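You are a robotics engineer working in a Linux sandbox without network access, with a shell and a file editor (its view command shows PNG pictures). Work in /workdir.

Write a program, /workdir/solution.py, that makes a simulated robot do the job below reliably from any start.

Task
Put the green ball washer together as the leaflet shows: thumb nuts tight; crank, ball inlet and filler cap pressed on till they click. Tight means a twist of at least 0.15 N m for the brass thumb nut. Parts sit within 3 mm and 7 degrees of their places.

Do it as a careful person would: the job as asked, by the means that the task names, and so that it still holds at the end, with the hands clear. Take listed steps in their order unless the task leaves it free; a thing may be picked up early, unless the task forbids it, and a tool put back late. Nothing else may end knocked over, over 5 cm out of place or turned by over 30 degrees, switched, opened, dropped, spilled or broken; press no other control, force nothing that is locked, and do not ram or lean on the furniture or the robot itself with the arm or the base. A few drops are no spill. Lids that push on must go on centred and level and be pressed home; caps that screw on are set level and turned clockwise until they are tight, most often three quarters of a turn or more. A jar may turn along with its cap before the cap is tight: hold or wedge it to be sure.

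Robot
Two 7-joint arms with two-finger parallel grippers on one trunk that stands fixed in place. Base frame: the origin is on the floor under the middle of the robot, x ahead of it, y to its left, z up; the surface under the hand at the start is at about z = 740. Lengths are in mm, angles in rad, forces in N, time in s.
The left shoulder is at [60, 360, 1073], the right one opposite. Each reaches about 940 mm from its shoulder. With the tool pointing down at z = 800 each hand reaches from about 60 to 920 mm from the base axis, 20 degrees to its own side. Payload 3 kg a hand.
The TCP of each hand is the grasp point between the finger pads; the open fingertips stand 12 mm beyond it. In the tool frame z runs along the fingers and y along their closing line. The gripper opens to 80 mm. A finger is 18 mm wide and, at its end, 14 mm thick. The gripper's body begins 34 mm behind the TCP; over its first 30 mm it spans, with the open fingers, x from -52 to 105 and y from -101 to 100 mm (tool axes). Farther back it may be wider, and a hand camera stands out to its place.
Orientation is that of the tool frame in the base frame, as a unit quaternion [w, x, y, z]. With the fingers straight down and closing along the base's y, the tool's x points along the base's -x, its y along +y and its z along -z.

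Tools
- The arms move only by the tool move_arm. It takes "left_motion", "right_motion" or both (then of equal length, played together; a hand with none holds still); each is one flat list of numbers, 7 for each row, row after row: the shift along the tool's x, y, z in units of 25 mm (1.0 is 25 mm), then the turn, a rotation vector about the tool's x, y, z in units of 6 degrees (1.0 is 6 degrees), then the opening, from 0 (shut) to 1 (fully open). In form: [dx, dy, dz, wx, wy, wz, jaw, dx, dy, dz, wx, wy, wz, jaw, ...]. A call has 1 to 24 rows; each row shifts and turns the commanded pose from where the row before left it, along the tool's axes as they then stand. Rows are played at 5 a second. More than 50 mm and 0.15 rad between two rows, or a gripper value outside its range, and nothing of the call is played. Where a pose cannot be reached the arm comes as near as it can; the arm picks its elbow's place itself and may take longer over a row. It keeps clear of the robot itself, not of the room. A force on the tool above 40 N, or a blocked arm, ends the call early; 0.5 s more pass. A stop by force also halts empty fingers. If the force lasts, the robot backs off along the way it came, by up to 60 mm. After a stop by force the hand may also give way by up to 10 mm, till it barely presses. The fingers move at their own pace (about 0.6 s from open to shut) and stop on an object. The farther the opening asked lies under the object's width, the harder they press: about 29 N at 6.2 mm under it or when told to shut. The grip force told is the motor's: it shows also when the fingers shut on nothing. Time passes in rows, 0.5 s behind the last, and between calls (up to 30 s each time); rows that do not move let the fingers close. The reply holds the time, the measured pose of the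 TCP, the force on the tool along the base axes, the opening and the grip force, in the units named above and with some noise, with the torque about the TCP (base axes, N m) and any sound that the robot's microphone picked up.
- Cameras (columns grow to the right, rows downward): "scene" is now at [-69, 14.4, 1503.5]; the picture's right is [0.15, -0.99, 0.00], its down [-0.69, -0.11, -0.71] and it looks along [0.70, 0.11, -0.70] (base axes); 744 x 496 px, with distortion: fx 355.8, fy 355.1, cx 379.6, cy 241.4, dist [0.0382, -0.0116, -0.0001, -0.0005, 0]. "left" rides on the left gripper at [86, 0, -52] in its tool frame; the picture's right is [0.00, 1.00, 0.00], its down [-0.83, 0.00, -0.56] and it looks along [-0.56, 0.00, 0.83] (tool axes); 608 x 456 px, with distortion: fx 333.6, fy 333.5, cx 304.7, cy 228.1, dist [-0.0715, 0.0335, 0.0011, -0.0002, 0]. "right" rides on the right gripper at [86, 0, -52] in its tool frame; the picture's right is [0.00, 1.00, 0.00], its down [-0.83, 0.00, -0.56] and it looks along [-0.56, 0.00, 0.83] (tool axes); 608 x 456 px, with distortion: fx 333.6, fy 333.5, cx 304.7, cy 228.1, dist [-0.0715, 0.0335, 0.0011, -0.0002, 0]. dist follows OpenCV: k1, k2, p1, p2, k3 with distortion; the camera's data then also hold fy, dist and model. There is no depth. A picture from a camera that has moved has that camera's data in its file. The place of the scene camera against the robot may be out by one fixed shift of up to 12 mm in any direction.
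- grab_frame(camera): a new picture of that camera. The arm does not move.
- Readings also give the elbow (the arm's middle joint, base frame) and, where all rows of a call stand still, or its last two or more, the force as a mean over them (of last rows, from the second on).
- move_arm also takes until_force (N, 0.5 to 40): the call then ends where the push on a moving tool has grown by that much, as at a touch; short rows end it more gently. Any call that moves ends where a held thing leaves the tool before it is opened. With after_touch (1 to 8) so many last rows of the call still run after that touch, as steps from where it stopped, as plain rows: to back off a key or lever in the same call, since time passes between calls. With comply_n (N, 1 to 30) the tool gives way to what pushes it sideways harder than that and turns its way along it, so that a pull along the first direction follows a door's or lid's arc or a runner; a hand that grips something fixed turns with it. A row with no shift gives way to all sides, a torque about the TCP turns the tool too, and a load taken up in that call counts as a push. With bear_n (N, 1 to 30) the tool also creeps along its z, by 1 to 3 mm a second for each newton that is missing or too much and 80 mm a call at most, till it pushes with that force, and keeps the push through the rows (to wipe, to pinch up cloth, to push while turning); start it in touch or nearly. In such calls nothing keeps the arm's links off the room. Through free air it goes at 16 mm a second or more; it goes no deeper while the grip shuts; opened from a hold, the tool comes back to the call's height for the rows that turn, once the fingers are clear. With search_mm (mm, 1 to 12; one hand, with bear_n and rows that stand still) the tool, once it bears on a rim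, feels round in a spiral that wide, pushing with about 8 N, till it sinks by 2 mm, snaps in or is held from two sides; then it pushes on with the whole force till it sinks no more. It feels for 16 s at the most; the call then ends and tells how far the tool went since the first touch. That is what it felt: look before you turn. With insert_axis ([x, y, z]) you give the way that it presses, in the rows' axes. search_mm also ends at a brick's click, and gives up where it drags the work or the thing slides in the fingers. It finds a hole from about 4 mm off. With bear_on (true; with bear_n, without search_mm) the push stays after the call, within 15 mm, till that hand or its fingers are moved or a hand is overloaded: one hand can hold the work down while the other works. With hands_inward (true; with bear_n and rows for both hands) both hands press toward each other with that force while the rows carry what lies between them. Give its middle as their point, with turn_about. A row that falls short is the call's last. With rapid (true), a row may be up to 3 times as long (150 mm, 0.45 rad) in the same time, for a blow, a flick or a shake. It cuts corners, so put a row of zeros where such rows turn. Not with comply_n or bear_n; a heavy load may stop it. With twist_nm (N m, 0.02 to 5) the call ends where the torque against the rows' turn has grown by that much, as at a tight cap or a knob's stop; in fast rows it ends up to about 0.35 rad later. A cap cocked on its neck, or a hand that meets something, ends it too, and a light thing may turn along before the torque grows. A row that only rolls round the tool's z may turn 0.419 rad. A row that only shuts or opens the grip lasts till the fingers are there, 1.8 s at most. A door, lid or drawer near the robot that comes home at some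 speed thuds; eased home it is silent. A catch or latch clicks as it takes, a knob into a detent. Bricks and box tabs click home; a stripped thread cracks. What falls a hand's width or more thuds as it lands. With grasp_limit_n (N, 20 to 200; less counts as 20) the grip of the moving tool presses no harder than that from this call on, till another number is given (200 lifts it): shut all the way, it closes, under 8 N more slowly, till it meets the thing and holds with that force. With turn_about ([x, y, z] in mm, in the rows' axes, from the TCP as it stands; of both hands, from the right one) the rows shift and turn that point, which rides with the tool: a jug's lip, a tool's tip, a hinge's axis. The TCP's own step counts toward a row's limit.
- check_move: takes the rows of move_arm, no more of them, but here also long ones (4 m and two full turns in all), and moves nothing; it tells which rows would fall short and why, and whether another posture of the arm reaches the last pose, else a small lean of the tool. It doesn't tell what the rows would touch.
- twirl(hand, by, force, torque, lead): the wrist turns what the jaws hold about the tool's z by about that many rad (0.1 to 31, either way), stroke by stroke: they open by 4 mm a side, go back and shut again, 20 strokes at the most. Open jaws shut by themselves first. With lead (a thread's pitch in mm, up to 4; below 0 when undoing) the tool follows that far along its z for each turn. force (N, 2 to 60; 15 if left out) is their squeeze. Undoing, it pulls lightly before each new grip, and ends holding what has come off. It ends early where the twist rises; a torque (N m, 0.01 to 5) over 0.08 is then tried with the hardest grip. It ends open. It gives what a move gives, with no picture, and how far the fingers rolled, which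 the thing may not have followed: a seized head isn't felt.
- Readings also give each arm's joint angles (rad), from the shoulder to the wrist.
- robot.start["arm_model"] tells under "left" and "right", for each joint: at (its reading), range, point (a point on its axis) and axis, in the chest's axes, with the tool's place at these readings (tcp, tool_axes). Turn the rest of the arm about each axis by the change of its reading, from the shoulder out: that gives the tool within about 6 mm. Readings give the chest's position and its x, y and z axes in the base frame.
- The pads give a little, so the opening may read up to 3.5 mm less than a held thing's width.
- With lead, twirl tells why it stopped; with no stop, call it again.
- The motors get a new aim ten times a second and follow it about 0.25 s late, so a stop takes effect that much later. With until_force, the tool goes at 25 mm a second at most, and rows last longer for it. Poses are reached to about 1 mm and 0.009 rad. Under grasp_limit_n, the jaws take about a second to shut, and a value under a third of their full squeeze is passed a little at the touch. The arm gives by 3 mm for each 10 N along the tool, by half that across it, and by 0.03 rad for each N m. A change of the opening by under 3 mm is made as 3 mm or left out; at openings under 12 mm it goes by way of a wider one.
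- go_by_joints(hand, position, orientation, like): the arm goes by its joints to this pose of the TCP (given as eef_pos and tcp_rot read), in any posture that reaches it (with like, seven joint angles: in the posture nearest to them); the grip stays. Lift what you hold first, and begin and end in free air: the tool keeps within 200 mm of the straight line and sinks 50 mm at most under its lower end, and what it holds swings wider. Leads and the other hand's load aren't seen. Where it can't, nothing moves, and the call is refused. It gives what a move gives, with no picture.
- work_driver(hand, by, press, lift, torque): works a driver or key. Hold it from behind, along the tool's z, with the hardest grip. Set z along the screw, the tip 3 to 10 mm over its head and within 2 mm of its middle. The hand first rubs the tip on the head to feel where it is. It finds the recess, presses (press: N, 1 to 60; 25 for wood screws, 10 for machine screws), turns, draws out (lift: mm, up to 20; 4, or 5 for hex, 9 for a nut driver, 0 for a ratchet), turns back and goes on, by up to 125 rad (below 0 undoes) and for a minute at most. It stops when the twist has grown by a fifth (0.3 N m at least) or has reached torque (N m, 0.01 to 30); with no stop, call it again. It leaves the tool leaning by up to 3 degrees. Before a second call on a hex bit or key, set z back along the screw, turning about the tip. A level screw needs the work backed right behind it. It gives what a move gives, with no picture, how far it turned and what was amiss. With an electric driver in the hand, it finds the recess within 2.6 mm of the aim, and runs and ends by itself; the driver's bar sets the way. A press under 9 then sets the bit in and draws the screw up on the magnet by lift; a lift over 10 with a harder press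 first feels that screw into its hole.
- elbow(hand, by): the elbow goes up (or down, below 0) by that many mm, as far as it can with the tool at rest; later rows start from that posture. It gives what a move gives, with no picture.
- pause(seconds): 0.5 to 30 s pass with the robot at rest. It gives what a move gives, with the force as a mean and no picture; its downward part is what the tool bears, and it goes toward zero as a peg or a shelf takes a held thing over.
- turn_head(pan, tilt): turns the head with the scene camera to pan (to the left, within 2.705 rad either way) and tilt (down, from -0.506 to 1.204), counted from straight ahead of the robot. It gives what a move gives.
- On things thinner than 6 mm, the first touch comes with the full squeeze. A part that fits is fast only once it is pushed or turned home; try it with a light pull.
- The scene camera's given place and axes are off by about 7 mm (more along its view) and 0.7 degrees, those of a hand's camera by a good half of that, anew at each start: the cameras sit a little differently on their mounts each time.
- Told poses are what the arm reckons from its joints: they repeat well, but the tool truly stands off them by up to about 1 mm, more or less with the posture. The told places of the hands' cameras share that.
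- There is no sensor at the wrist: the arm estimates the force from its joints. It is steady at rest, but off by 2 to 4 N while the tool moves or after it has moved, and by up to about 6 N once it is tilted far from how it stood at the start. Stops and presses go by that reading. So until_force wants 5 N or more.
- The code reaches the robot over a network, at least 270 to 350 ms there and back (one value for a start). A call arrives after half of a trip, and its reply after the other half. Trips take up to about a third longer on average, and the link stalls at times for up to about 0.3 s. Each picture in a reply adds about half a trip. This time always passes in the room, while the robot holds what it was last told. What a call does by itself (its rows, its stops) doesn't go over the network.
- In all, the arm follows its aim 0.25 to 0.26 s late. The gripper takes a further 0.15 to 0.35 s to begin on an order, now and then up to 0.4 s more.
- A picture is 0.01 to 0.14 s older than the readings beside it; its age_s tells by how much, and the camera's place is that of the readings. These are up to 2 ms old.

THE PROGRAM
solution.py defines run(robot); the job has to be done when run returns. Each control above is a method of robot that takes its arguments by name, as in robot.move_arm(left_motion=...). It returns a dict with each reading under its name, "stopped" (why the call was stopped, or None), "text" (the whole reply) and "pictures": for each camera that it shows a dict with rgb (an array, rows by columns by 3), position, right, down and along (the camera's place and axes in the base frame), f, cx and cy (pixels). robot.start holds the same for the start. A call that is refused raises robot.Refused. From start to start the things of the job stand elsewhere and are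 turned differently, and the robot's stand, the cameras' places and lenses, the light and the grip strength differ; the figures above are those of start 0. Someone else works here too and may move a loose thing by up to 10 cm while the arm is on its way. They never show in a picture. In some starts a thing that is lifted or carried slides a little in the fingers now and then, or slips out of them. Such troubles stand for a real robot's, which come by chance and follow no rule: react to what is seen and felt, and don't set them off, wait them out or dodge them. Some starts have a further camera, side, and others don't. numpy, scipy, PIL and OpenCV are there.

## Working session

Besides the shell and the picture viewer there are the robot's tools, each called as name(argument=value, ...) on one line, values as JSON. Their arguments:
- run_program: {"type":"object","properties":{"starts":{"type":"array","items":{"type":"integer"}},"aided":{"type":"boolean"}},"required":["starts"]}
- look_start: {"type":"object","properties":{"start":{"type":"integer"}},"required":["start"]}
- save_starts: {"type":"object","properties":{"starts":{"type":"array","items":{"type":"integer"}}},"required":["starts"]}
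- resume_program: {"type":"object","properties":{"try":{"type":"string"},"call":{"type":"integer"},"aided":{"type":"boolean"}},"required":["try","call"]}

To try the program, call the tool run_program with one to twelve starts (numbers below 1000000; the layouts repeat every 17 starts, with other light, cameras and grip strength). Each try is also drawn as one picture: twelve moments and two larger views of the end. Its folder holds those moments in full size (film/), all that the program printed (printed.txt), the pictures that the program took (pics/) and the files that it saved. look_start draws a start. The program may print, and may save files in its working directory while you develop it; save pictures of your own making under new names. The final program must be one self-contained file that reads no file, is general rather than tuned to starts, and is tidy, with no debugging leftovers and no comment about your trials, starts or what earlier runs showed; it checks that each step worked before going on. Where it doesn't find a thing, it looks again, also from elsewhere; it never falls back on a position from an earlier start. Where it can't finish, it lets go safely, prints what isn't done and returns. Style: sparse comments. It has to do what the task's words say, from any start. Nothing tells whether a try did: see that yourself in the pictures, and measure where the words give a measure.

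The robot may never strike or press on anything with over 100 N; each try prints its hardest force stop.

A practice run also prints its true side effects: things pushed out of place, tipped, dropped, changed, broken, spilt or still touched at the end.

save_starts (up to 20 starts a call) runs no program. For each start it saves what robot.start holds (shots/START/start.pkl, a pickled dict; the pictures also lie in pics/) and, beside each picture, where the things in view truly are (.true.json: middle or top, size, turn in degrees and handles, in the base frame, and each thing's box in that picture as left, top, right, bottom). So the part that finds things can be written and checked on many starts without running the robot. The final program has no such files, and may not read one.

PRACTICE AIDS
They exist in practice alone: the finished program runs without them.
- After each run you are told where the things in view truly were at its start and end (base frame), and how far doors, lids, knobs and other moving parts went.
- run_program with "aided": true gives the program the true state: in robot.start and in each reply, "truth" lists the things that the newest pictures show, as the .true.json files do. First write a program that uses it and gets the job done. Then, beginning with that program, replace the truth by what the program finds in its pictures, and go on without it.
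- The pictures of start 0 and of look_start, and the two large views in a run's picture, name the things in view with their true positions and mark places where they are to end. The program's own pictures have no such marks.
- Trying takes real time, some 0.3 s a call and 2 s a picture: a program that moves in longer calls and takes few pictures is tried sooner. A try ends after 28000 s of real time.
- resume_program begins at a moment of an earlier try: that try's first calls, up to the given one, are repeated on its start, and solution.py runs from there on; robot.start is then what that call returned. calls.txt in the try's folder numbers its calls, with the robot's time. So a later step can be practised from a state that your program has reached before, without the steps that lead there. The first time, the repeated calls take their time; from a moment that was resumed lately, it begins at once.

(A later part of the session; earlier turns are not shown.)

```bash
cd /workdir; cat src/e_*.py src/f_*.py
```

```text
# ---------------------------------------------------------------- finding things

SUITS = np.eye(SLATE + 1, dtype=np.float32)    # how well a colour of a model goes with each colour class
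SUITS[PALE, BLACK], SUITS[SLATE, [BLUE, PALE, BLACK]] = 0.6, (1, 0.7, 0.7)

# A thing as it may be in a picture, how well its colours suit, and the share of its edges found.
Match = namedtuple('Match', 'thing colour share')


def slide_template(view, pieces, masks, box):
    """Slides the picture of (solid, pose) pieces over a box of pixels.

    masks[c] tells how well each pixel suits colour c, masks[TABLE] how well it suits the surround.
    Returns the best score and the shift in pixels that gives it.
    """
    local = [(solid, view.local(T)) for solid, T in pieces]
    uv = np.concatenate([view.project(apply(T, solid.corners)) for solid, T in local])
    scale = view.focal[0] / max(apply(local[-1][1], local[-1][0].middle)[2], 30)
    zoom = min(1.0, 70 / np.ptp(uv, axis=0).max())
    rim = max(2.0, 3 * scale * zoom)
    origin = np.floor(uv.min(0) - (rim + 2) / zoom)
    width, height = np.ceil((uv.max(0) - origin) * zoom + rim + 3).astype(int)
    drawn = np.zeros((height, width), np.uint8)
    for solid, T in local:
        view.paint(drawn, solid, T, origin=origin, zoom=zoom)
    body = (drawn > 0).astype(np.uint8)
    ring = cv2.dilate(body, disc(rim)) - body
    low, high = np.floor(np.multiply(box, zoom)).astype(int)
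    warp = np.c_[np.eye(2) / zoom, origin + low / zoom]
    total = 0
    areas = np.bincount(drawn.ravel())
    shares = np.sqrt(areas) / np.sqrt(areas[1:]).sum()
    for colour in np.flatnonzero(areas):
        shape = ring / max(ring.sum(), 1) if colour == TABLE else (drawn == colour) * shares[colour] / areas[colour]
        crop = cv2.warpAffine(masks[colour], warp, tuple(high - low + (width, height)),
                              flags=cv2.INTER_LINEAR | cv2.WARP_INVERSE_MAP, borderValue=0.4 * (colour != TABLE))
        total = total + cv2.matchTemplate(crop, shape.astype(np.float32), cv2.TM_CCORR)
    _, best, _, at = cv2.minMaxLoc(total)
    return best, (at + low) / zoom


def slide_pose(view, pieces, T, masks, box):
    """The score and the pose of the best match near T, for pieces given relative to T."""
    score, pixels = slide_template(view, [(solid, T @ P) for solid, P in pieces], masks, box)
    middle = apply(T @ pieces[-1][1], pieces[-1][0].middle)
    return score, shift(*view.on_level(view.pixels(middle) + pixels, middle[2])[0] - middle) @ T


def blobs(mask, least):
    count, _, stats, centres = cv2.connectedComponentsWithStats(mask.astype(np.uint8))
    return [(centres[i], stats[i]) for i in np.argsort(-stats[:, 4]) if i and stats[i, 4] >= least]


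class Sight:
    """What a view holds beyond the things that are already accounted for."""

    def __init__(self, view, known):
        self.view = view
        self.drawn = np.zeros(view.size[::-1], np.uint8)
        self.covered = np.zeros_like(self.drawn)
        for owner, solid, T in view.blockers:
            if not isinstance(owner, Thing):
                view.paint(self.covered, solid, T, 1)
        for thing in known:
            self.account(thing)

    def account(self, thing):
        self.view.paint(self.drawn, thing.kind.solid, self.view.local(thing.pose))

    def spare(self, colour):
        """Pixels of a colour that no known thing explains."""
        own = self.drawn > 0 if colour in (PALE, BLACK) else SUITS[self.drawn, colour] > 0
        taken = cv2.dilate(own.astype(np.uint8) | self.covered, disc(2))
        return (self.view.colours == colour) & (taken == 0)

    def masks(self, solid, key):
        """How well each pixel suits each colour of a solid, and the surround of one that is sought by a key colour."""
        classes = self.view.colours
        unsure = 0.45 * ((self.covered > 0) | (self.drawn > 0) & (classes != TABLE))
        masks = {}
        for colour in {*solid.colours, WOOD, RED}:
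            suits = sum(SUITS[colour, seen] * self.spare(seen) for seen in np.flatnonzero(SUITS[colour]))
            masks[colour] = np.maximum(suits, unsure).astype(np.float32)
        spill = self.spare(key)
        if key == PALE:
            spill = cv2.morphologyEx(spill.astype(np.uint8), cv2.MORPH_OPEN, disc(2))
        masks[TABLE] = -spill.astype(np.float32)
        return masks


def settle(view, owner, solid, T, spins=True, reach=4.0):
    """Fits a thing that lies on the table; returns its pose and the share of its edges found."""
    middle = shift(*apply(T, solid.middle))
    before, after = view.local(middle), inv(middle) @ T
    step = max(0.6, 1.2 * before[2, 3] / view.focal[0], reach / 7)
    swing = np.degrees(1.5 * step / solid.radius)
    moves = twists(spread(reach, step), spread(reach, step), 0, 0, 0, spread(max(7, 3 * swing) * spins, swing))
    middle = middle @ moves[edge_scores(view, owner, solid, before @ moves @ after).argmax()]

    def pose(x):
        return middle @ shift(x[0], x[1]) @ rz(x[2]) @ after

    slack = (4, 4, 8 if spins else 0.01)
    x, (share,) = fit_edges([(view, owner, solid, lambda x: view.local(pose(x)))], slack, (3, 2, 2))
    return pose(x), share


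def in_sight(view, owner, solid, T):
    """The share of a solid's near side that the view shows."""
    local = view.local(T)
    return view.shows(apply(local, solid.seen_skin(inv(local)[:3, 3], 120)[:, :3]), owner).mean()


def likeness(view, owner, solid, T):
    """The share of a solid's visible skin that has its colour in the picture."""
    skin = solid.seen_skin(inv(T)[:3, 3])
    points = apply(T, skin[:, :3])
    keep = view.shows(points, owner)
    u, v = np.round(view.project(points[keep])).astype(int).T
    seen, own = view.colours[v, u], skin[keep, 6].astype(int)
    return ((SUITS[own, seen] > 0) | (own == PALE) & (seen != TABLE) & (seen != GREEN)).sum() / (keep.sum() + 2)


def spot(sight, kind, stand, level, allowed):
    """Matches for a part that lies in a certain way at a certain height, among what a sight leaves unexplained."""
    view, solid, masks = sight.view, kind.solid, None
    scale = view.focal[0] / (view.pose[2, 3] - view.level)
    seeds = cv2.morphologyEx(sight.spare(stand.colour).astype(np.uint8), cv2.MORPH_OPEN, disc(max(1, 1.4 * scale)))
    middle = apply(stand.pose, solid.middle)
    pieces = ([(stand.rest.solid, np.eye(4))] if stand.rest else []) + [(solid, stand.pose)]
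    for centre, (left, top, width, height, area) in blobs(seeds, 25):
        at = view.on_level(centre, level + middle[2])[0]
        extent = 2 * solid.radius * view.focal[0] / np.linalg.norm(at - view.pose[:3, 3])
        if not allowed(at, 40) or not 0.02 < area / extent ** 2 < 4:
            continue
        masks = masks or sight.masks(solid, stand.colour)
        reach = np.array([width, height]) / 2 + extent * (0.4 if kind in (CRANK, SIGN) else 0.15)
        tries = [slide_pose(view, pieces, shift(*at[:2], level) @ rz(yaw) @ shift(*-middle[:2]), masks, (-reach, reach))
                 for yaw in kind.headings(stand.pose, 15)]
        tries.sort(key=lambda t: -t[0])
        for score, T in tries[:4]:
            if score > max(0.3, tries[0][0] - 0.12):
                T = slide_pose(view, pieces, T, masks, ((-6, -6), (6, 6)))[1]
                T, share = settle(view, None, solid, T @ stand.pose, kind.spins(stand.pose))
                base = T @ inv(stand.pose)
                if allowed(apply(T, solid.middle), 0):
                    thing = Thing(kind, T, 'loose', stand.rest and Thing(stand.rest, base, 'fixed'))
                    yield Match(thing, slide_pose(view, pieces, base, masks, ((0, 0), (0, 0)))[0], share)


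def face_flag(view, thing):
    """Turns the sign's pose round if the red flag shows on its blank side, or fails to show on its face."""
    eye = inv(view.local(thing.pose))[:3, 3]
    facing = thing.pose if eye[0] < 0 else thing.pose @ rz(180)
    points = apply(view.local(facing), np.array([(-2.1, y, z) for y in (0, -3, -6) for z in (52, 54, 56)]))
    if abs(unit(eye - 54 * Z)[0]) > 0.3 and view.shows(points, thing).all():
        u, v = np.round(view.project(points)).astype(int).T
        thing.pose = facing if np.mean(view.colours[v, u] == RED) > 0.3 else facing @ rz(180)


def tub_masks(view):
    masks = {c: (view.colours == c).astype(np.float32) for c in (GREEN, YELLOW)}
    masks[PALE], masks[TABLE] = np.full_like(masks[GREEN], 0.5), -masks[GREEN]
    return masks


def find_tub(view):
    """The tub in a view from afar, told from the lid by its yellow label."""
    masks, pieces, found = tub_masks(view), [(TUB.solid, np.eye(4))], []
    for centre, _ in blobs(view.colours == YELLOW, 40)[:6]:
        label = view.on_level(centre, view.level + 60)[0]
        if within_reach(label):
            reach = 25 * view.focal / np.linalg.norm(label - view.pose[:3, 3])
            found += [slide_pose(view, pieces, shift(*label[:2], view.level) @ rz(yaw) @ shift(90), masks, (-reach, reach))
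                      for yaw in spread(48, 4)]
    score, T = max(found, key=lambda f: f[0], default=(0, None))
    return T if score > 0.55 else None


def find_leaflet(view, tub):
    """The leaflet behind the tub, by its outline and its twelve figures."""
    light = np.log(view.tone[..., 0] + 8)
    ink = np.minimum(blur(cv2.morphologyEx(light, cv2.MORPH_CLOSE, disc(9)) - light, 1.5), 0.5)
    figures, gaps = (apply(ry(25), np.array([(0, y, z) for y in columns for z in (43, 129, 216)]))
                     for columns in ((-147, -48, 50, 149), (-198, -97, 1, 99, 198)))
    found = []
    for yaw in spread(20, 2):
        poses = tub.pose @ shift(200) @ twists(spread(90, 4), spread(300, 5), 0, 0, 0, yaw)
        dark, blank = (view.sample(ink, view.pixels(points @ poses[0, :3, :3].T + poses[:, None, :3, 3])).mean(1)
                       for points in (figures, gaps))
        score = edge_scores(view, None, LEAFLET.solid, view.local(poses)) + 2 * (dark - blank)
        found.append((score.max(), poses[score.argmax()]))
    return max(found, key=lambda f: f[0])[1]


def within_reach(point, margin=0):
    return 400 - margin < point[0] < 980 + margin and -620 - margin < point[1] < 720 + margin


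# ---------------------------------------------------------------- arms

WRIST_BACK, WRIST_ASIDE, WRIST_BALL = 207.0, 88.0, 62.0


class Trouble(Exception):
    """A step did not work out."""


class Chain:
    """The joints of one arm."""

    def __init__(self, model, chest):
        self.rest, self.limits = np.array(model['at']), np.array(model['range'])
        self.limits[3, 0] = 0.48
        self.points = apply(chest, np.array(model['point']))
        self.axes = unit(np.array(model['axis']) @ chest[:3, :3].T)
        self.tool = chest @ pose_of(model['tcp'], np.transpose(model['tool_axes']))

    def frames(self, q):
        turns = Rotation.from_rotvec(((q - self.rest)[..., None] * self.axes).reshape(-1, 3)).as_matrix().reshape(-1, 7, 3, 3)
        R, t, points, axes = np.tile(np.eye(3), (len(q), 1, 1)), np.zeros((len(q), 3)), [], []
        for i in range(7):
            points.append(R @ self.points[i] + t)
            axes.append(R @ self.axes[i])
            R = R @ turns[:, i]
            t = points[-1] - R @ self.points[i]
        return R @ self.tool[:3, :3], R @ self.tool[:3, 3] + t, np.stack(points, 1), np.stack(axes, 1)

    def pose(self, q):
        R, t, _, _ = self.frames(q[None])
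        return pose_of(t[0], R[0])

    def clearance(self, T, cloud):
        """The gap between a cloud and the balls that enclose the wrist and the near end of the forearm."""
        along, neck = T[:3, 2], apply(T, -WRIST_BACK * Z)
        home = self.points[1] - neck
        inward = unit(home - along * (home @ along))
        knuckle, across = neck + WRIST_ASIDE * inward, np.cross(along, inward)
        forearm = unit(self.points[1] + 130 * Z - knuckle)
        centres = [neck + 20 * along, neck - 45 * along, neck + 44 * inward + 12 * along]
        centres += [knuckle + ahead * forearm + aside * across for ahead in (0, 80, 170) for aside in (-65, 0, 65)]
        high = cloud[cloud[:, 2] > np.min(centres, 0)[2] - WRIST_BALL - 30]
        return cdist(high, centres).min(initial=np.inf) - WRIST_BALL

    def solve(self, goals):
        """Joint angles, elbow up, for each tool pose, and a cost that is infinite where it is out of reach."""
        goals = np.reshape(goals, (-1, 4, 4))
        q = np.tile([0, 0.4, 0, 1.5, 0, 1.2, 0.0], (len(goals), 1))
        away = goals[:, :3, 3] - self.points[0]
        q[:, 0] = np.arctan2(away[:, 1], away[:, 0]) * self.axes[0, 2]
        R, _, _, axes = self.frames(q)
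        q[:, 6] = np.arctan2((np.cross(R[..., 0], goals[:, :3, 0]) * axes[:, 6]).sum(1), (R[..., 0] * goals[:, :3, 0]).sum(1))
        free = [0, 1, 3, 4, 5, 6]
        for _ in range(22):
            R, p, points, axes = self.frames(q)
            miss = np.c_[(goals[:, :3, 3] - p) / 300, Rotation.from_matrix(goals[:, :3, :3] @ R.transpose(0, 2, 1)).as_rotvec()]
            J = np.concatenate([np.cross(axes, p[:, None] - points) / 300, axes], 2)[:, free]
            step = np.linalg.solve(J @ J.transpose(0, 2, 1) + 1e-3 * np.eye(6), J @ miss[..., None])[..., 0]
            q[:, free] += step / np.maximum(1, np.abs(step).max(1, keepdims=True) / 0.4)
            q[:, :6] = np.clip(q[:, :6], *self.limits[:6].T)
        q[:, 6] = (q[:, 6] - self.limits[6].mean() + np.pi) % (2 * np.pi) + self.limits[6].mean() - np.pi
        room = np.minimum(q - self.limits[:, 0], self.limits[:, 1] - q).min(1)
        cost = 40 * np.maximum(0, 0.5 - room) + 2 * np.abs(q[:, 4]) + 0.8 * np.abs(q[:, 6])
        return q, np.where((np.linalg.norm(miss, axis=1) < 0.003) & (room > 0.12), cost, np.inf)


def line(start, goal, speed, turn_rate=38.0):
    """Poses along a straight move, one for each fifth of a second."""
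    count = max(1, int(np.ceil(5 * max(distance(start, goal) / speed, angle(start, goal) / turn_rate))))
    steps = np.r_[0.35, 0.7, np.ones(count - 2), 0.7, 0.35] if speed > 40 and count > 1 else np.ones(count)
    return [between(start, goal, part) for part in np.cumsum(steps) / steps.sum()]


class Arm:
    """One arm: what it reads, where its camera sits and what it holds."""

    def __init__(self, robot, name):
        self.robot, self.name = robot, name
        start = robot.start
        self.side = 1 if name == 'left' else -1
        self.chain = Chain(start['arm_model'][name], pose_of(start['chest position'], np.transpose(start['chest axes'])))
        self.read(start)
        self.aim, self.jaw = self.pose, 80.0
        self.mount, self.camera_error = inv(self.pose) @ View(start['pictures'][name]).told, np.eye(4)
        self.bias = np.zeros(3)
        self.held = self.grip = self.width = self.origin = self.first_look = None
        self.parked = self.clicked = False

    def read(self, reply):
        w, *xyz = reply[self.name + '_tcp_rot']
        self.pose = pose_of(reply[self.name + '_eef_pos'], Rotation.from_quat([*xyz, w]).as_matrix())
        self.force = np.array(reply[self.name + '_wrist_force'])
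        self.moment = np.array(reply[self.name + '_moment'])
        self.opening = reply[self.name + '_opening']
        self.joints = np.array(reply[self.name + '_joint angles'])
        if re.search('heard:.*(snap|click)', reply['text']):
            self.clicked = True
        return reply

    def lost_grip(self):
        return self.opening < 0.7 * self.width - 1

    @property
    def hand(self):
        return Hand(max(self.jaw, self.opening), self.held and (self.held.kind.solid, self.grip))

    def play(self, poses, touching=False, **how):
        """Runs through poses, one a row, from the pose last aimed at. Returns why it stopped early, or None."""
        for first in range(0, len(poses), 24):
            path = [self.aim, *poses[first:first + 24]]
            steps = [inv(a) @ b for a, b in zip(path, path[1:])]
            rows = [float(v) for step in steps for v in (*step[:3, 3] / 25, *rotvec(step) / rad(6), self.jaw / 80)]
            try:
                stopped = self.read(self.robot.move_arm(**{self.name + '_motion': rows}, **how))['stopped']
            except self.robot.Refused as refusal:
                raise Trouble(f'a move was refused: {refusal}') from None
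            if stopped:
                fine = [between(a, b, part) for a, b in zip(path, path[1:]) for part in np.linspace(0, 1, 12)]
                near = min(fine, key=lambda T: distance(T, self.pose) + angle(T, self.pose))
                self.aim = near if 'until_force' in how and distance(near, self.pose) < 3 else self.pose
            elif not touching and (distance(path[-1], self.pose) > 6 or angle(path[-1], self.pose) > 5):
                self.aim, stopped = self.pose, 'fell short'
            else:
                self.aim = between(path[-1], self.pose, 0 if touching else 0.4)
            if self.held and ('left the tool' in str(stopped) or self.lost_grip()):
                self.opening = 0.0
                raise Trouble(f'the {self.held.kind.name} slipped out of the fingers')
            if stopped:
                return stopped
        return None

    def move(self, goal, speed=120.0, **how):
        return self.play(line(self.aim, goal, speed), **how)

    def feel(self, goal, force=12.0, speed=25.0):
        """Moves slowly till a touch; returns how far from the goal it ended."""
        self.move(goal, speed, touching=True, until_force=force)
        return distance(self.pose, goal)

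    def search(self, way, width):
        """Feels round on a rim for the hole."""
        self.play([self.aim] * 3, True, bear_n=8, search_mm=width, insert_axis=[float(v) for v in way @ self.aim[:3, :3]])
        self.aim = self.pose

    def rise(self, height):
        clear = shift(z=min(height, 20)) @ self.aim
        self.play(line(self.aim, clear, 30) + line(clear, shift(z=height) @ self.aim, 80))

    def set_jaw(self, opening):
        if opening != self.jaw:
            self.jaw = float(np.clip(opening, 0, 80))
            self.play([self.aim], touching=True)

    def line_up(self, goal, way):
        """Comes to a goal from one side till the reading is in line with it, since the arm sticks in tiny moves."""
        aim = goal
        for _ in range(4):
            back = shift(*5 * way) @ aim
            self.play(line(self.aim, back, 25) + line(back, aim, 25), touching=True)
            miss = np.cross(way, np.cross((goal - self.pose)[:3, 3], way))
            if np.linalg.norm(miss) < 0.35:
                break
            aim = shift(*0.7 * miss) @ aim
```

```bash
cd /workdir; cat src/g_*.py
```

```text
# ---------------------------------------------------------------- the bench

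CLEAR = 85.0    # above this height no loose part stands in the way


class Bench:
    """What is known of the table, and the looking and moving that go by it."""

    def __init__(self, robot):
        self.robot = robot
        self.arms = [Arm(robot, 'left'), Arm(robot, 'right')]
        self.level = 740.0
        self.things, self.mistakes, self.ground = [], [], []
        self.upset, self.shunned = set(), Counter()
        self.tub = self.leaflet = None

    def standing(self):
        return [t for t in self.things if t.state != 'held'] + [t.rest for t in self.things if t.rest]

    def loose(self, kind):
        return [t for t in self.things if t.kind is kind and t.state == 'loose']

    def cloud(self, *but):
        clouds = [apply(t.pose, t.kind.solid.cloud) for t in self.standing() if t not in but]
        return np.concatenate(clouds + [np.zeros((0, 3))]).astype(np.float32)

    def leave_rest(self, thing):
        self.things.append(thing.rest)
        thing.rest = None

    def lose(self, thing):
        self.things.remove(thing)
        self.mistakes.append((thing.kind, thing.middle))
        self.upset.add(thing.kind)

    # ------------------------------------------------------------ moving

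    def route(self, arm, goal):
        """Waypoints up, across and down that keep the hand clear of everything known."""
        hand, cloud, start = arm.hand, self.cloud(), arm.aim
        q = arm.chain.solve([start, goal])[0]
        halfway = between(start, goal, 0.5)
        if abs(q[0, 6] - q[1, 6]) > 2:
            halfway = arm.chain.pose(q.mean(0))
        for height in self.level + np.arange(CLEAR, 400, 15):
            a, b = (shift(z=max(0, height - T[2, 3])) @ T for T in (start, goal))
            middle = placed(halfway, (a[:3, 3] + b[:3, 3]) / 2)
            poses = [a] + line(a, middle, 39, 20)[1::2] + line(middle, b, 39, 20)[1::2] + [b]
            if all(min(hand.clearance(T, cloud, self.level + CLEAR - 24), arm.chain.clearance(T, cloud) + 8) > 18 for T in poses):
                return a, middle, b
        raise Trouble('no free way for the arm')

    def travel(self, arm, goal, alone=True):
        for other in self.arms:
            if alone and other is not arm:
                self.park(other)
        arm.parked = False
        a, middle, b = self.route(arm, goal)
        poses = line(arm.aim, a, 90) if distance(arm.aim, a) > 1 else []
        across = [(a, b)] if angle(middle, between(a, b, 0.5)) < 1 else [(a, middle), (middle, b)]
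        if arm.play(poses + [T for leg in across for T in line(*leg, 170)]) or distance(arm.pose, b) > 8:
            raise Trouble('the arm did not get there')
        if distance(b, goal) > 1 and arm.feel(goal) > 4:
            arm.move(shift(z=30) @ arm.aim, 40)
            raise Trouble('something is in the way')

    def park(self, arm):
        if not arm.parked:
            goal = shift(430, 470 * arm.side, self.level + 280) @ DOWN
            a, middle, b = self.route(arm, goal)
            arm.play([T for leg in ((arm.aim, a), (a, middle), (middle, b)) for T in line(*leg, 150)])
            arm.parked = True

    def stand_off(self, arm, target, reach, yaw=0.0, lean=10.0):
        """Takes the camera to look at a point from about that distance and heading."""
        hand, cloud = arm.hand, self.cloud()
        ways = sorted(((turned, leaned, farther) for turned in spread(90, 15) for leaned in spread(30, 10) for farther in (0, 50)),
                      key=lambda w: abs(w[0]) + abs(w[1]) + w[2])
        poses = []
        for turned, leaned, farther in ways:
            camera = rz(yaw + turned) @ ry(lean + leaned) @ DOWN @ arm.mount
            poses.append(placed(camera, target - (reach + farther) * camera[:3, 2]) @ inv(arm.mount))
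        for pose, cost in zip(poses, arm.chain.solve(poses)[1]):
            if cost < 8 and min(hand.clearance(pose, cloud, self.level + CLEAR - 24), arm.chain.clearance(pose, cloud)) > 20:
                self.travel(arm, pose)
                return True
        return False

    # ------------------------------------------------------------ looking

    def look(self, arm):
        view = View(self.robot.grab_frame(camera=arm.name)['pictures'][arm.name], self.level)
        view.pose = shift(*arm.bias) @ view.told @ arm.camera_error
        self.list_blockers(arm, view)
        return view

    def list_blockers(self, arm, view):
        tool = inv(arm.mount)
        view.blockers = [(arm, FINGER, tool @ rz(side) @ shift(y=arm.opening / 2)) for side in (0, 180)]
        view.blockers += [(t, t.kind.solid, view.local(t.pose)) for t in self.standing()]
        if arm.held:
            view.blockers.append((arm.held, arm.held.kind.solid, tool @ arm.grip))

    def find_fixtures(self):
        """The tub and the leaflet, roughly, from the head."""
        for arm in self.arms:
            self.park(arm)
        for pan in (None, 0.0, 0.4, -0.4):
            if pan is not None:
                self.robot.turn_head(pan=pan, tilt=0.75)
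            view = View(self.robot.grab_frame(camera='scene')['pictures']['scene'], self.level)
            pose = find_tub(view)
            if pose is not None:
                self.tub = Thing(TUB, pose, 'fixed')
                self.leaflet = Thing(LEAFLET, find_leaflet(view, self.tub), 'fixed')
                self.things = [self.tub, self.leaflet]
                return
        raise Trouble('the tub was not found')

    def washer(self):
        return [t for t in self.things if t is self.tub or t.kind is LID and t.state == 'seated']

    def sight_washer(self, view):
        """Likely poses of the tub within some centimetres of where it is thought to be."""
        bodies, masks, T = self.washer(), tub_masks(view), self.tub.pose
        pieces = [(t.kind.solid, inv(T) @ t.pose) for t in bodies]
        for reach, yaws in ((110, spread(16, 4)), (20, spread(4, 1))):
            T = max((slide_pose(view, pieces, T @ rz(yaw), masks, ((-reach, -reach), (reach, reach))) for yaw in yaws),
                    key=lambda t: t[0])[1]
        view.blockers = [b for b in view.blockers if b[0] is not self.tub and getattr(b[0], 'state', None) != 'seated']
        found = []
        for rise in (0, -3, 3) if len(bodies) == 1 else (0,):
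            poses = T @ twists(spread(9, 1.5), spread(9, 1.5), rise, 0, 0, spread(4, 0.8))
            scores = edge_scores(view, None, pieces[-1][0], view.local(poses @ pieces[-1][1]))
            found.append(poses[scores.argmax()])
        return found

    def find_fingers(self, arm, view):
        """Where the hand's camera sits, roughly, by how it sees the open fingers."""
        told = arm.mount @ inv(arm.camera_error)
        errors = twists(spread(12, 1.2), spread(12, 1.2), spread(14, 2), 0, 0, 0)
        view.blockers = []
        arm.camera_error = errors[edge_scores(view, arm, FINGER_MARKS, inv(told @ errors)).argmax()]
        arm.mount, view.pose = told @ arm.camera_error, view.told @ arm.camera_error
        self.list_blockers(arm, view)

    def calibrate(self, arm):
        """Learns where the hand's camera truly sits, and where the tub stands, from several views of the tub."""
        views, tubs, tools = [], [], []
        for reach, yaw, lean in ((320, 0, 15), (230, 70, 0), (240, -95, 5), (250, -170, 25), (230, 0, -10), (280, -45, 0), (280, 30, 20)):
            if len(views) < 5 and self.stand_off(arm, self.tub.middle, reach, yaw * arm.side, lean):
                view = self.look(arm)
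                if not views:
                    self.find_fingers(arm, view)
                T, share = max((fit_pose(view, self.tub, view.local(pose), (4, 4, 4, 1, 1, 2), (5, 3, 2, 2))
                                for pose in self.sight_washer(view)), key=lambda fit: fit[1])
                if share > 0.55:
                    views.append(view)
                    tubs.append(T)
                    tools.append(arm.pose)
                    seen = shift(*(view.pose @ T)[:2, 3], self.level) @ rz(heading(view.pose @ T))
                    self.leaflet.pose, self.tub.pose = shift(*(seen - self.tub.pose)[:3, 3]) @ self.leaflet.pose, seen
        if len(views) < 3:
            raise Trouble('the tub was not seen well')
        # The camera's told place is off the tool's by a fixed shift in the room, besides its mount.
        apart = np.concatenate([(tool - view.told)[:3, 3] for tool, view in zip(tools, views)] + [np.zeros(3)])
        terms = [np.c_[np.eye(3), tool[:3, :3]] for tool in tools] + [np.eye(3, 6) * (0.2, 0.2, 1, 0, 0, 0)]
        arm.bias = np.linalg.lstsq(np.concatenate(terms), apart, rcond=None)[0][:3]
        for view in views:
            view.told = shift(*arm.bias) @ view.told
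        told = np.mean([inv(tool) @ view.told for tool, view in zip(tools, views)], 0)
        told = pose_of(told[:3, 3], told[:3, :3])
        rough, corners = self.tub.pose, np.array(list(np.ndindex(2, 2, 2))) * (180, 110, 100) - (90, 55, 0)

        def tub(x):
            return rough @ shift(*x[6:9]) @ rz(x[9])

        def misses(x):
            apart = [apply(view.told @ twist(x) @ T, corners) - apply(tub(x), corners) for view, T in zip(views, tubs)]
            return np.r_[np.ravel(apart), x / slack]

        slack = np.array([4, 4, 4, 0.5, 0.5, 0.5, 30, 30, 2, 10])
        x = least_squares(misses, np.zeros(10), loss='soft_l1').x
        for view in views:
            view.blockers = view.blockers[:2]
        sightings = [(view, None, TUB.solid, lambda x, v=view: inv(v.told @ twist(x)) @ tub(x)) for view in views]
        x, _ = fit_edges(sightings, slack, (3, 2), x)
        sightings += [(view, arm, FINGER_MARKS, lambda x: inv(told @ twist(x))) for view in views]
        x, shares = fit_edges(sightings, slack, (4, 3, 2), x)
        if np.mean(shares) < 0.65:
            raise Trouble('the views of the tub do not agree')
        arm.camera_error, arm.mount = twist(x), told @ twist(x)
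        self.leaflet.pose = shift(*(tub(x) - rough)[:3, 3]) @ self.leaflet.pose
        self.tub.pose, self.level = tub(x), tub(x)[2, 3]
        for view in views:
            view.pose = view.told @ arm.camera_error
            self.list_blockers(arm, view)
        poses = self.leaflet.pose @ twists(spread(27, 1.5), spread(16, 2), 0, 0, 0, spread(5, 0.5))
        self.leaflet.pose = poses[sum(edge_scores(view, self.leaflet, LEAFLET.solid, view.local(poses)) for view in views).argmax()]

    def move_washer(self, motion):
        for thing in self.things:
            if thing is self.tub or thing.state == 'seated':
                thing.pose = motion @ thing.pose

    def track_washer(self, view, point):
        """Brings the washer's pose up to date from a view, truest round a point on it; tells whether it was seen."""
        about = self.tub.pose @ shift(*point)
        bodies = self.washer()

        def moved(x):
            return about @ shift(*x[:2]) @ rz(x[2]) @ inv(about)

        x, shares = fit_edges([(view, t, t.kind.solid, lambda x, t=t: view.local(moved(x) @ t.pose)) for t in bodies],
                              (2, 2, 0.5), (8, 5, 3, 2, 2))
        print('     washer', x, np.round(shares, 2))  #dbg
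        if max(shares) > 0.35:
            self.move_washer(moved(x))
            [note(view, t, view.local(t.pose)) for t in bodies]  #dbg
        return max(shares) > 0.35

    def refind_washer(self, arm):
        """Looks at the whole washer, which may have been pushed."""
        for yaw in (0, 60, -60):
            if self.stand_off(arm, self.tub.middle, 300, yaw, 15):
                view = self.look(arm)
                motion = self.sight_washer(view)[0] @ inv(self.tub.pose)
                self.move_washer(motion)
                self.list_blockers(arm, view)
                if self.track_washer(view, 0 * Z):
                    return
                self.move_washer(inv(motion))

    def on_lid(self, point, margin):
        lids = [t for t in self.things if t.kind is LID and t.state != 'held']
        return any((np.abs(apply(inv(t.pose), point)[:2]) < np.add((88, 71), margin)).all() for t in lids)

    def on_table(self, point, margin):
        """Whether a part could lie on the table at a point: in reach, beside the tub and the lid, and before the leaflet."""
        x, y, _ = apply(inv(self.leaflet.pose), point)
        beside = (np.abs(apply(inv(self.tub.pose), point)[:2]) > np.subtract((95, 70), margin)).any()
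        return within_reach(point, margin) and beside and not self.on_lid(point, -margin) and not (x > margin and abs(y) < 210)

    def observe(self, arm):
        """Checks the loose things that the hand's camera shows, and looks for the missing ones."""
        view = self.look(arm)
        eye, confirmed, unsure = view.pose[:3, 3], [], []
        for thing in [t for t in self.things if t.state == 'loose']:
            solid, reach = thing.kind.solid, np.linalg.norm(thing.middle - eye)
            if reach < 330 and in_sight(view, thing, solid, thing.pose) > 0.7:
                pose, share = settle(view, thing, solid, thing.pose, thing.kind.spins(thing.pose))
                there = share > 0.4 and share + likeness(view, thing, solid, view.local(pose)) > 1.05
                if there and reach < 1.2 * thing.range:
                    thing.pose = pose
                if there and reach > 0.75 * thing.range:
                    thing.range = min(reach, thing.range)
                    confirmed.append(thing)
                else:
                    self.things.remove(thing)
                    unsure.append((thing, there))
        self.list_blockers(arm, view)
        awaited = [stand.rest for kind in self.missing() for stand in kind.stands]
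        sight = Sight(view, [t for t in self.standing() if t.kind not in awaited])
        for kind in PARTS:
            confirmed += self.pick_out(sight, kind)
            for thing, there in unsure:
                if thing.kind is kind and not any(np.linalg.norm(t.middle - thing.middle) < 15 for t in confirmed):
                    if there and kind in self.missing():
                        self.things.append(thing)
                        confirmed.append(thing)
                        sight.account(thing)
                    else:
                        self.mistakes.append((kind, thing.middle))
        for thing in confirmed:
            if thing.kind is SIGN:
                face_flag(view, thing)
        return confirmed

    def pick_out(self, sight, kind):
        """Adds the missing parts of a kind that a sight shows well; one that was upset may lie anyhow."""
        view, found = sight.view, []
        stands, floors = kind.stands[:1], [(self.level, self.on_table)]
        if kind in self.upset:
            stands = kind.stands
            floors += [(t.pose[2, 3] + 5, self.on_lid) for t in self.standing() if t.kind is LID]
        while kind in self.missing():
            matches = [match for stand in stands for floor in floors for match in spot(sight, kind, stand, *floor)]
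            thing, colour, share = max(matches, key=lambda m: m.colour + m.share, default=(None, 0, 0))
            spotted(view, matches)  #dbg
            if colour + share < 1.15:
                break
            thing.range = np.linalg.norm(thing.middle - view.pose[:3, 3])
            doubtful = any(k is kind and np.linalg.norm(p - thing.middle) < 8 for k, p in self.mistakes)
            if colour > 0.5 and thing.range < (220 if doubtful else 420) and in_sight(view, None, kind.solid, thing.pose) > 0.7:
                self.things.append(thing)
                if self.on_table(thing.middle, 0) or kind is LID:
                    self.ground += [thing.middle[:2] + 12 * np.array(way) for way in ((1, 0), (-1, 0), (0, 1), (0, -1))]
                found.append(thing)
            for t in filter(None, (thing.rest, thing)):
                sight.account(t)
                view.blockers.append((t, t.kind.solid, view.local(t.pose)))
        return found

    def missing(self):
        return [kind for kind in PARTS if sum(t.kind is kind for t in self.things) < kind.count]

    def lookouts(self, arm):
        """Where to look for parts on an arm's side: point, distance and heading, the likeliest first."""
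        x, y, z = self.tub.pose[:3, 3]
        for ahead, aside, reach, yaw in ((-70, 250, 290, 0), (70, 240, 290, 0), (70, 130, 240, -45), (-110, 130, 240, -30),
                                         (0, 400, 280, 0), (110, 330, 240, 30), (-120, 330, 240, 30), (-150, 0, 240, 0)):
            yield np.array([x + ahead, y + aside * arm.side, z]), reach, yaw * arm.side

    def survey(self, arm, first, last):
        for lookout in list(self.lookouts(arm))[first:last]:
            if self.missing() and self.stand_off(arm, *lookout):
                self.observe(arm)

    def seek(self, kind):
        """Looks for a part that is not where it was: first close by, then everywhere."""
        near = next((point for lost, point in self.mistakes[::-1] if lost is kind), self.tub.middle)
        arms = sorted(self.arms, key=lambda arm: arm.side * (self.tub.pose[1, 3] - near[1]))
        close = [(arms[0], (np.r_[near[:2], self.level], reach, yaw * arms[0].side))
                 for reach, yaw in ((270, 0), (230, -70), (230, 70))]
        for count, (arm, lookout) in enumerate(close + [(arm, lookout) for arm in arms for lookout in self.lookouts(arm)]):
            if kind not in self.missing():
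                break
            if count:
                self.upset.add(kind)
            arm.jaw = 80
            if self.stand_off(arm, *lookout):
                self.observe(arm)
```

```bash
cd /workdir; cat src/h_*.py
```

```text
# ---------------------------------------------------------------- planning

REGRIP = 14.0    # what setting a part down on the way costs, in the units of Chain.solve

# A way to have a hand on a part: its cost, the part's pose at rest, the tool's pose, and whether that is in the seat.
Way = namedtuple('Way', 'cost pose tool seated')
Plan = namedtuple('Plan', 'cost thing arm grip start stop')


def room_for(bench, tool, opening, cloud, drop=0.0):
    """How much higher than a pose the hand must stop to have room, and the gap that is left."""
    hand = bare_hand(round(opening))
    for rise in np.arange(0, drop + 1, 2.0):
        gap = hand.clearance(shift(z=rise) @ tool, cloud, bench.level - 2, 12)
        if gap > 2.2 and (gap > 3.5 or rise > drop - 2):
            return rise, min(gap, *(hand.clearance(shift(z=rise + up) @ tool, cloud, bench.level, 12) for up in (15, 40)))
    return 0.0, 0.0


def leaning(solid, pose, tool):
    """The tool's pose with the part on one edge, so that the tool stands a little straighter and the part still settles right."""
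    middle = shift(*apply(pose, solid.middle))
    lean = middle @ turn(rad(9) * unit(np.cross(Z, tool[:3, 2]))) @ inv(middle)
    return shift(z=apply(pose, solid.corners)[:, 2].min() - apply(lean @ pose, solid.corners)[:, 2].min()) @ lean @ tool


def ways_to(bench, kind, pose, cloud, grips, seat=None, putting=False):
    """For each arm and grip, the cheapest way to have the hand on a part at a pose."""
    cloud = cloud[np.linalg.norm(cloud[:, :2] - pose[:2, 3], axis=1) < 350]
    options = []
    for part in [pose @ T for T in (seat.turns if seat else kind.alike)]:
        for grip in grips:
            tool = part @ grip.pose
            if tool[2, 2] < -0.5 and abs(tool[2, 1]) < 0.2 and (not grip.skewed or part[2, :3] @ grip.up > 0.99):
                options.append((grip, Way(grip.cost / 2, part, tool, seat is not None)))
                if putting and tool[2, 2] > -0.76 and not grip.skewed:
                    options.append((grip, Way(grip.cost / 2 + 3, part, leaning(kind.solid, part, tool), False)))
    ways, rooms = {}, {}
    arms = bench.arms[1:] if seat and kind is CRANK else bench.arms
    for arm in arms if options else ():
        costs = arm.chain.solve([shift(z=up) @ way.tool for up in (0, 90) for _, way in options])[1].reshape(2, -1).max(0)
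        for k in np.argsort(costs):
            grip, way = options[k]
            known = ways[arm, grip].cost if (arm, grip) in ways else np.inf
            if way.cost + costs[k] < known:
                if k not in rooms:
                    rooms[k] = room_for(bench, way.tool, grip.width + (6 if seat else 12), cloud, seat.drop if seat else 0)
                rise, gap = rooms[k]
                cost = way.cost + costs[k] + 0.4 * rise + 0.5 * max(0, 8 - gap) + bench.shunned[arm, grip]
                if gap > 2 and cost < known and min(arm.chain.clearance(shift(z=up) @ way.tool, cloud) for up in (rise, 90)) > 12:
                    ways[arm, grip] = way._replace(cost=cost)
    return ways


def free_spots(bench, thing, toward, count=5):
    """Bare places among the parts, where there is surely table."""
    ground = np.array(bench.ground)
    grid = np.stack(np.meshgrid(*(np.arange(a, b, 20) for a, b in zip(ground.min(0), ground.max(0)))), -1).reshape(-1, 2)
    grid = grid[Delaunay(ground).find_simplex(grid) >= 0]
    cloud = bench.cloud(thing)
    low, high = (cKDTree(points[:, :2]).query(grid)[0] for points in (cloud, cloud[cloud[:, 2] > bench.level + 45]))
    merit = np.minimum(low, 70) + np.minimum(high, 110) - 0.25 * np.linalg.norm(grid - toward[:2], axis=1) - 0.2 * grid[:, 0]
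    spots = []
    for k in np.argsort(-merit):
        if low[k] > min(thing.kind.solid.radius, 35) + 18 and bench.on_table(np.r_[grid[k], bench.level], -30):
            if len(spots) < count and all(np.linalg.norm(grid[k] - other) > 70 for other in spots):
                spots.append(grid[k])
    return spots


def stopovers(bench, thing, toward, stands):
    """Poses in which a part could be set down on the way."""
    kind, others = thing.kind, cKDTree(bench.cloud(thing))
    poses = [shift(x, y, bench.level) @ rz(yaw) @ shift(*-apply(stand.pose, kind.solid.middle)[:2]) @ stand.pose
             for x, y in free_spots(bench, thing, toward)
             for stand in stands if stand.rest is None for yaw in kind.headings(stand.pose, 45)]
    return [pose for pose in poses if others.query(apply(pose, kind.solid.cloud[::4]))[0].min() > 18]


def cheapest(thing, here, onward):
    plans = [Plan(way.cost + onward[key].cost, thing, *key, way, onward[key]) for key, way in here.items() if key in onward]
    return min(plans, key=lambda plan: plan.cost, default=Plan(np.inf, *[None] * 5))


def by_stopovers(bench, thing, there, toward, thorough):
    """The first carry of the cheapest way to a seat on which a part is set down and taken anew."""
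    kind, cloud, onward = thing.kind, bench.cloud(thing), dict(there)
    here = ways_to(bench, kind, thing.pose, cloud, [*kind.grips, *kind.spare, *kind.skewed])
    grips = [grip for _, grip in [*there, *sorted(here, key=lambda key: here[key].cost)[:40]]]
    grips = list(dict.fromkeys(grips + [grip for grip in [*kind.grips, *kind.spare] if thorough]))
    poses = stopovers(bench, thing, toward, kind.stands if thorough else kind.stands[:1]) if here else []
    stops = [ways_to(bench, kind, pose, cloud, grips, putting=True) for pose in poses]
    for ways in stops * 3:
        flat = {key: way for key, way in ways.items() if np.allclose(way.tool, way.pose @ key[1].pose)}
        rest = REGRIP + cheapest(thing, flat, onward).cost
        for key, way in ways.items():
            if way.cost + rest < (onward[key].cost if key in onward else np.inf):
                onward[key] = way._replace(cost=way.cost + rest)
    return cheapest(thing, here, onward)


def plan_for(bench, seat):
    """The next carry on the best way from the table to a seat."""
    kind, goal = seat.kind, bench.tub.pose @ seat.pose
    things = [thing for thing in bench.loose(kind) if thing is seat.thing] or bench.loose(kind)
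    if not things:
        raise Trouble(f'no {kind.name} was found')
    there = ways_to(bench, kind, goal, bench.cloud(*[t for t in things if t is seat.thing]), kind.grips, seat)
    plans = [cheapest(thing, ways_to(bench, kind, thing.pose, bench.cloud(thing), kind.grips), there) for thing in things]
    for thorough, enough in ((False, 2 * REGRIP), (True, 1000)):
        if min(plan.cost for plan in plans) > enough:
            plans += [by_stopovers(bench, thing, there, goal[:3, 3], thorough) for thing in things]
    plan = min(plans, key=lambda plan: plan.cost)
    if plan.thing is None:
        raise Trouble(f'there is no way to bring the {kind.name} to its seat')
    return plan


def swing_of(bench, arm, tool, nut):
    """How far, either way from now, the hand can go round a nut, given the tool's pose for each angle."""
    turns = spread(240, 10)
    poses = [tool(turned) for turned in turns]
    q, cost = arm.chain.solve(poses)
    cloud, ends = bench.cloud(nut), []
    for step in (1, -1):
        k = len(turns) // 2
        while (0 <= k + step < len(turns) and np.isfinite(cost[k + step]) and np.abs(q[k + step] - q[k]).max() < 0.4
               and bare_hand(30).clearance(poses[k + step], cloud, bench.level) > 1.5 and arm.chain.clearance(poses[k + step], cloud) > 12):
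            k += step
        ends.append(turns[k])
    extra = max(0, ends[0] - ends[1] - 240) / 2
    return max(0, ends[0] - extra), min(0, ends[1] + extra)
```

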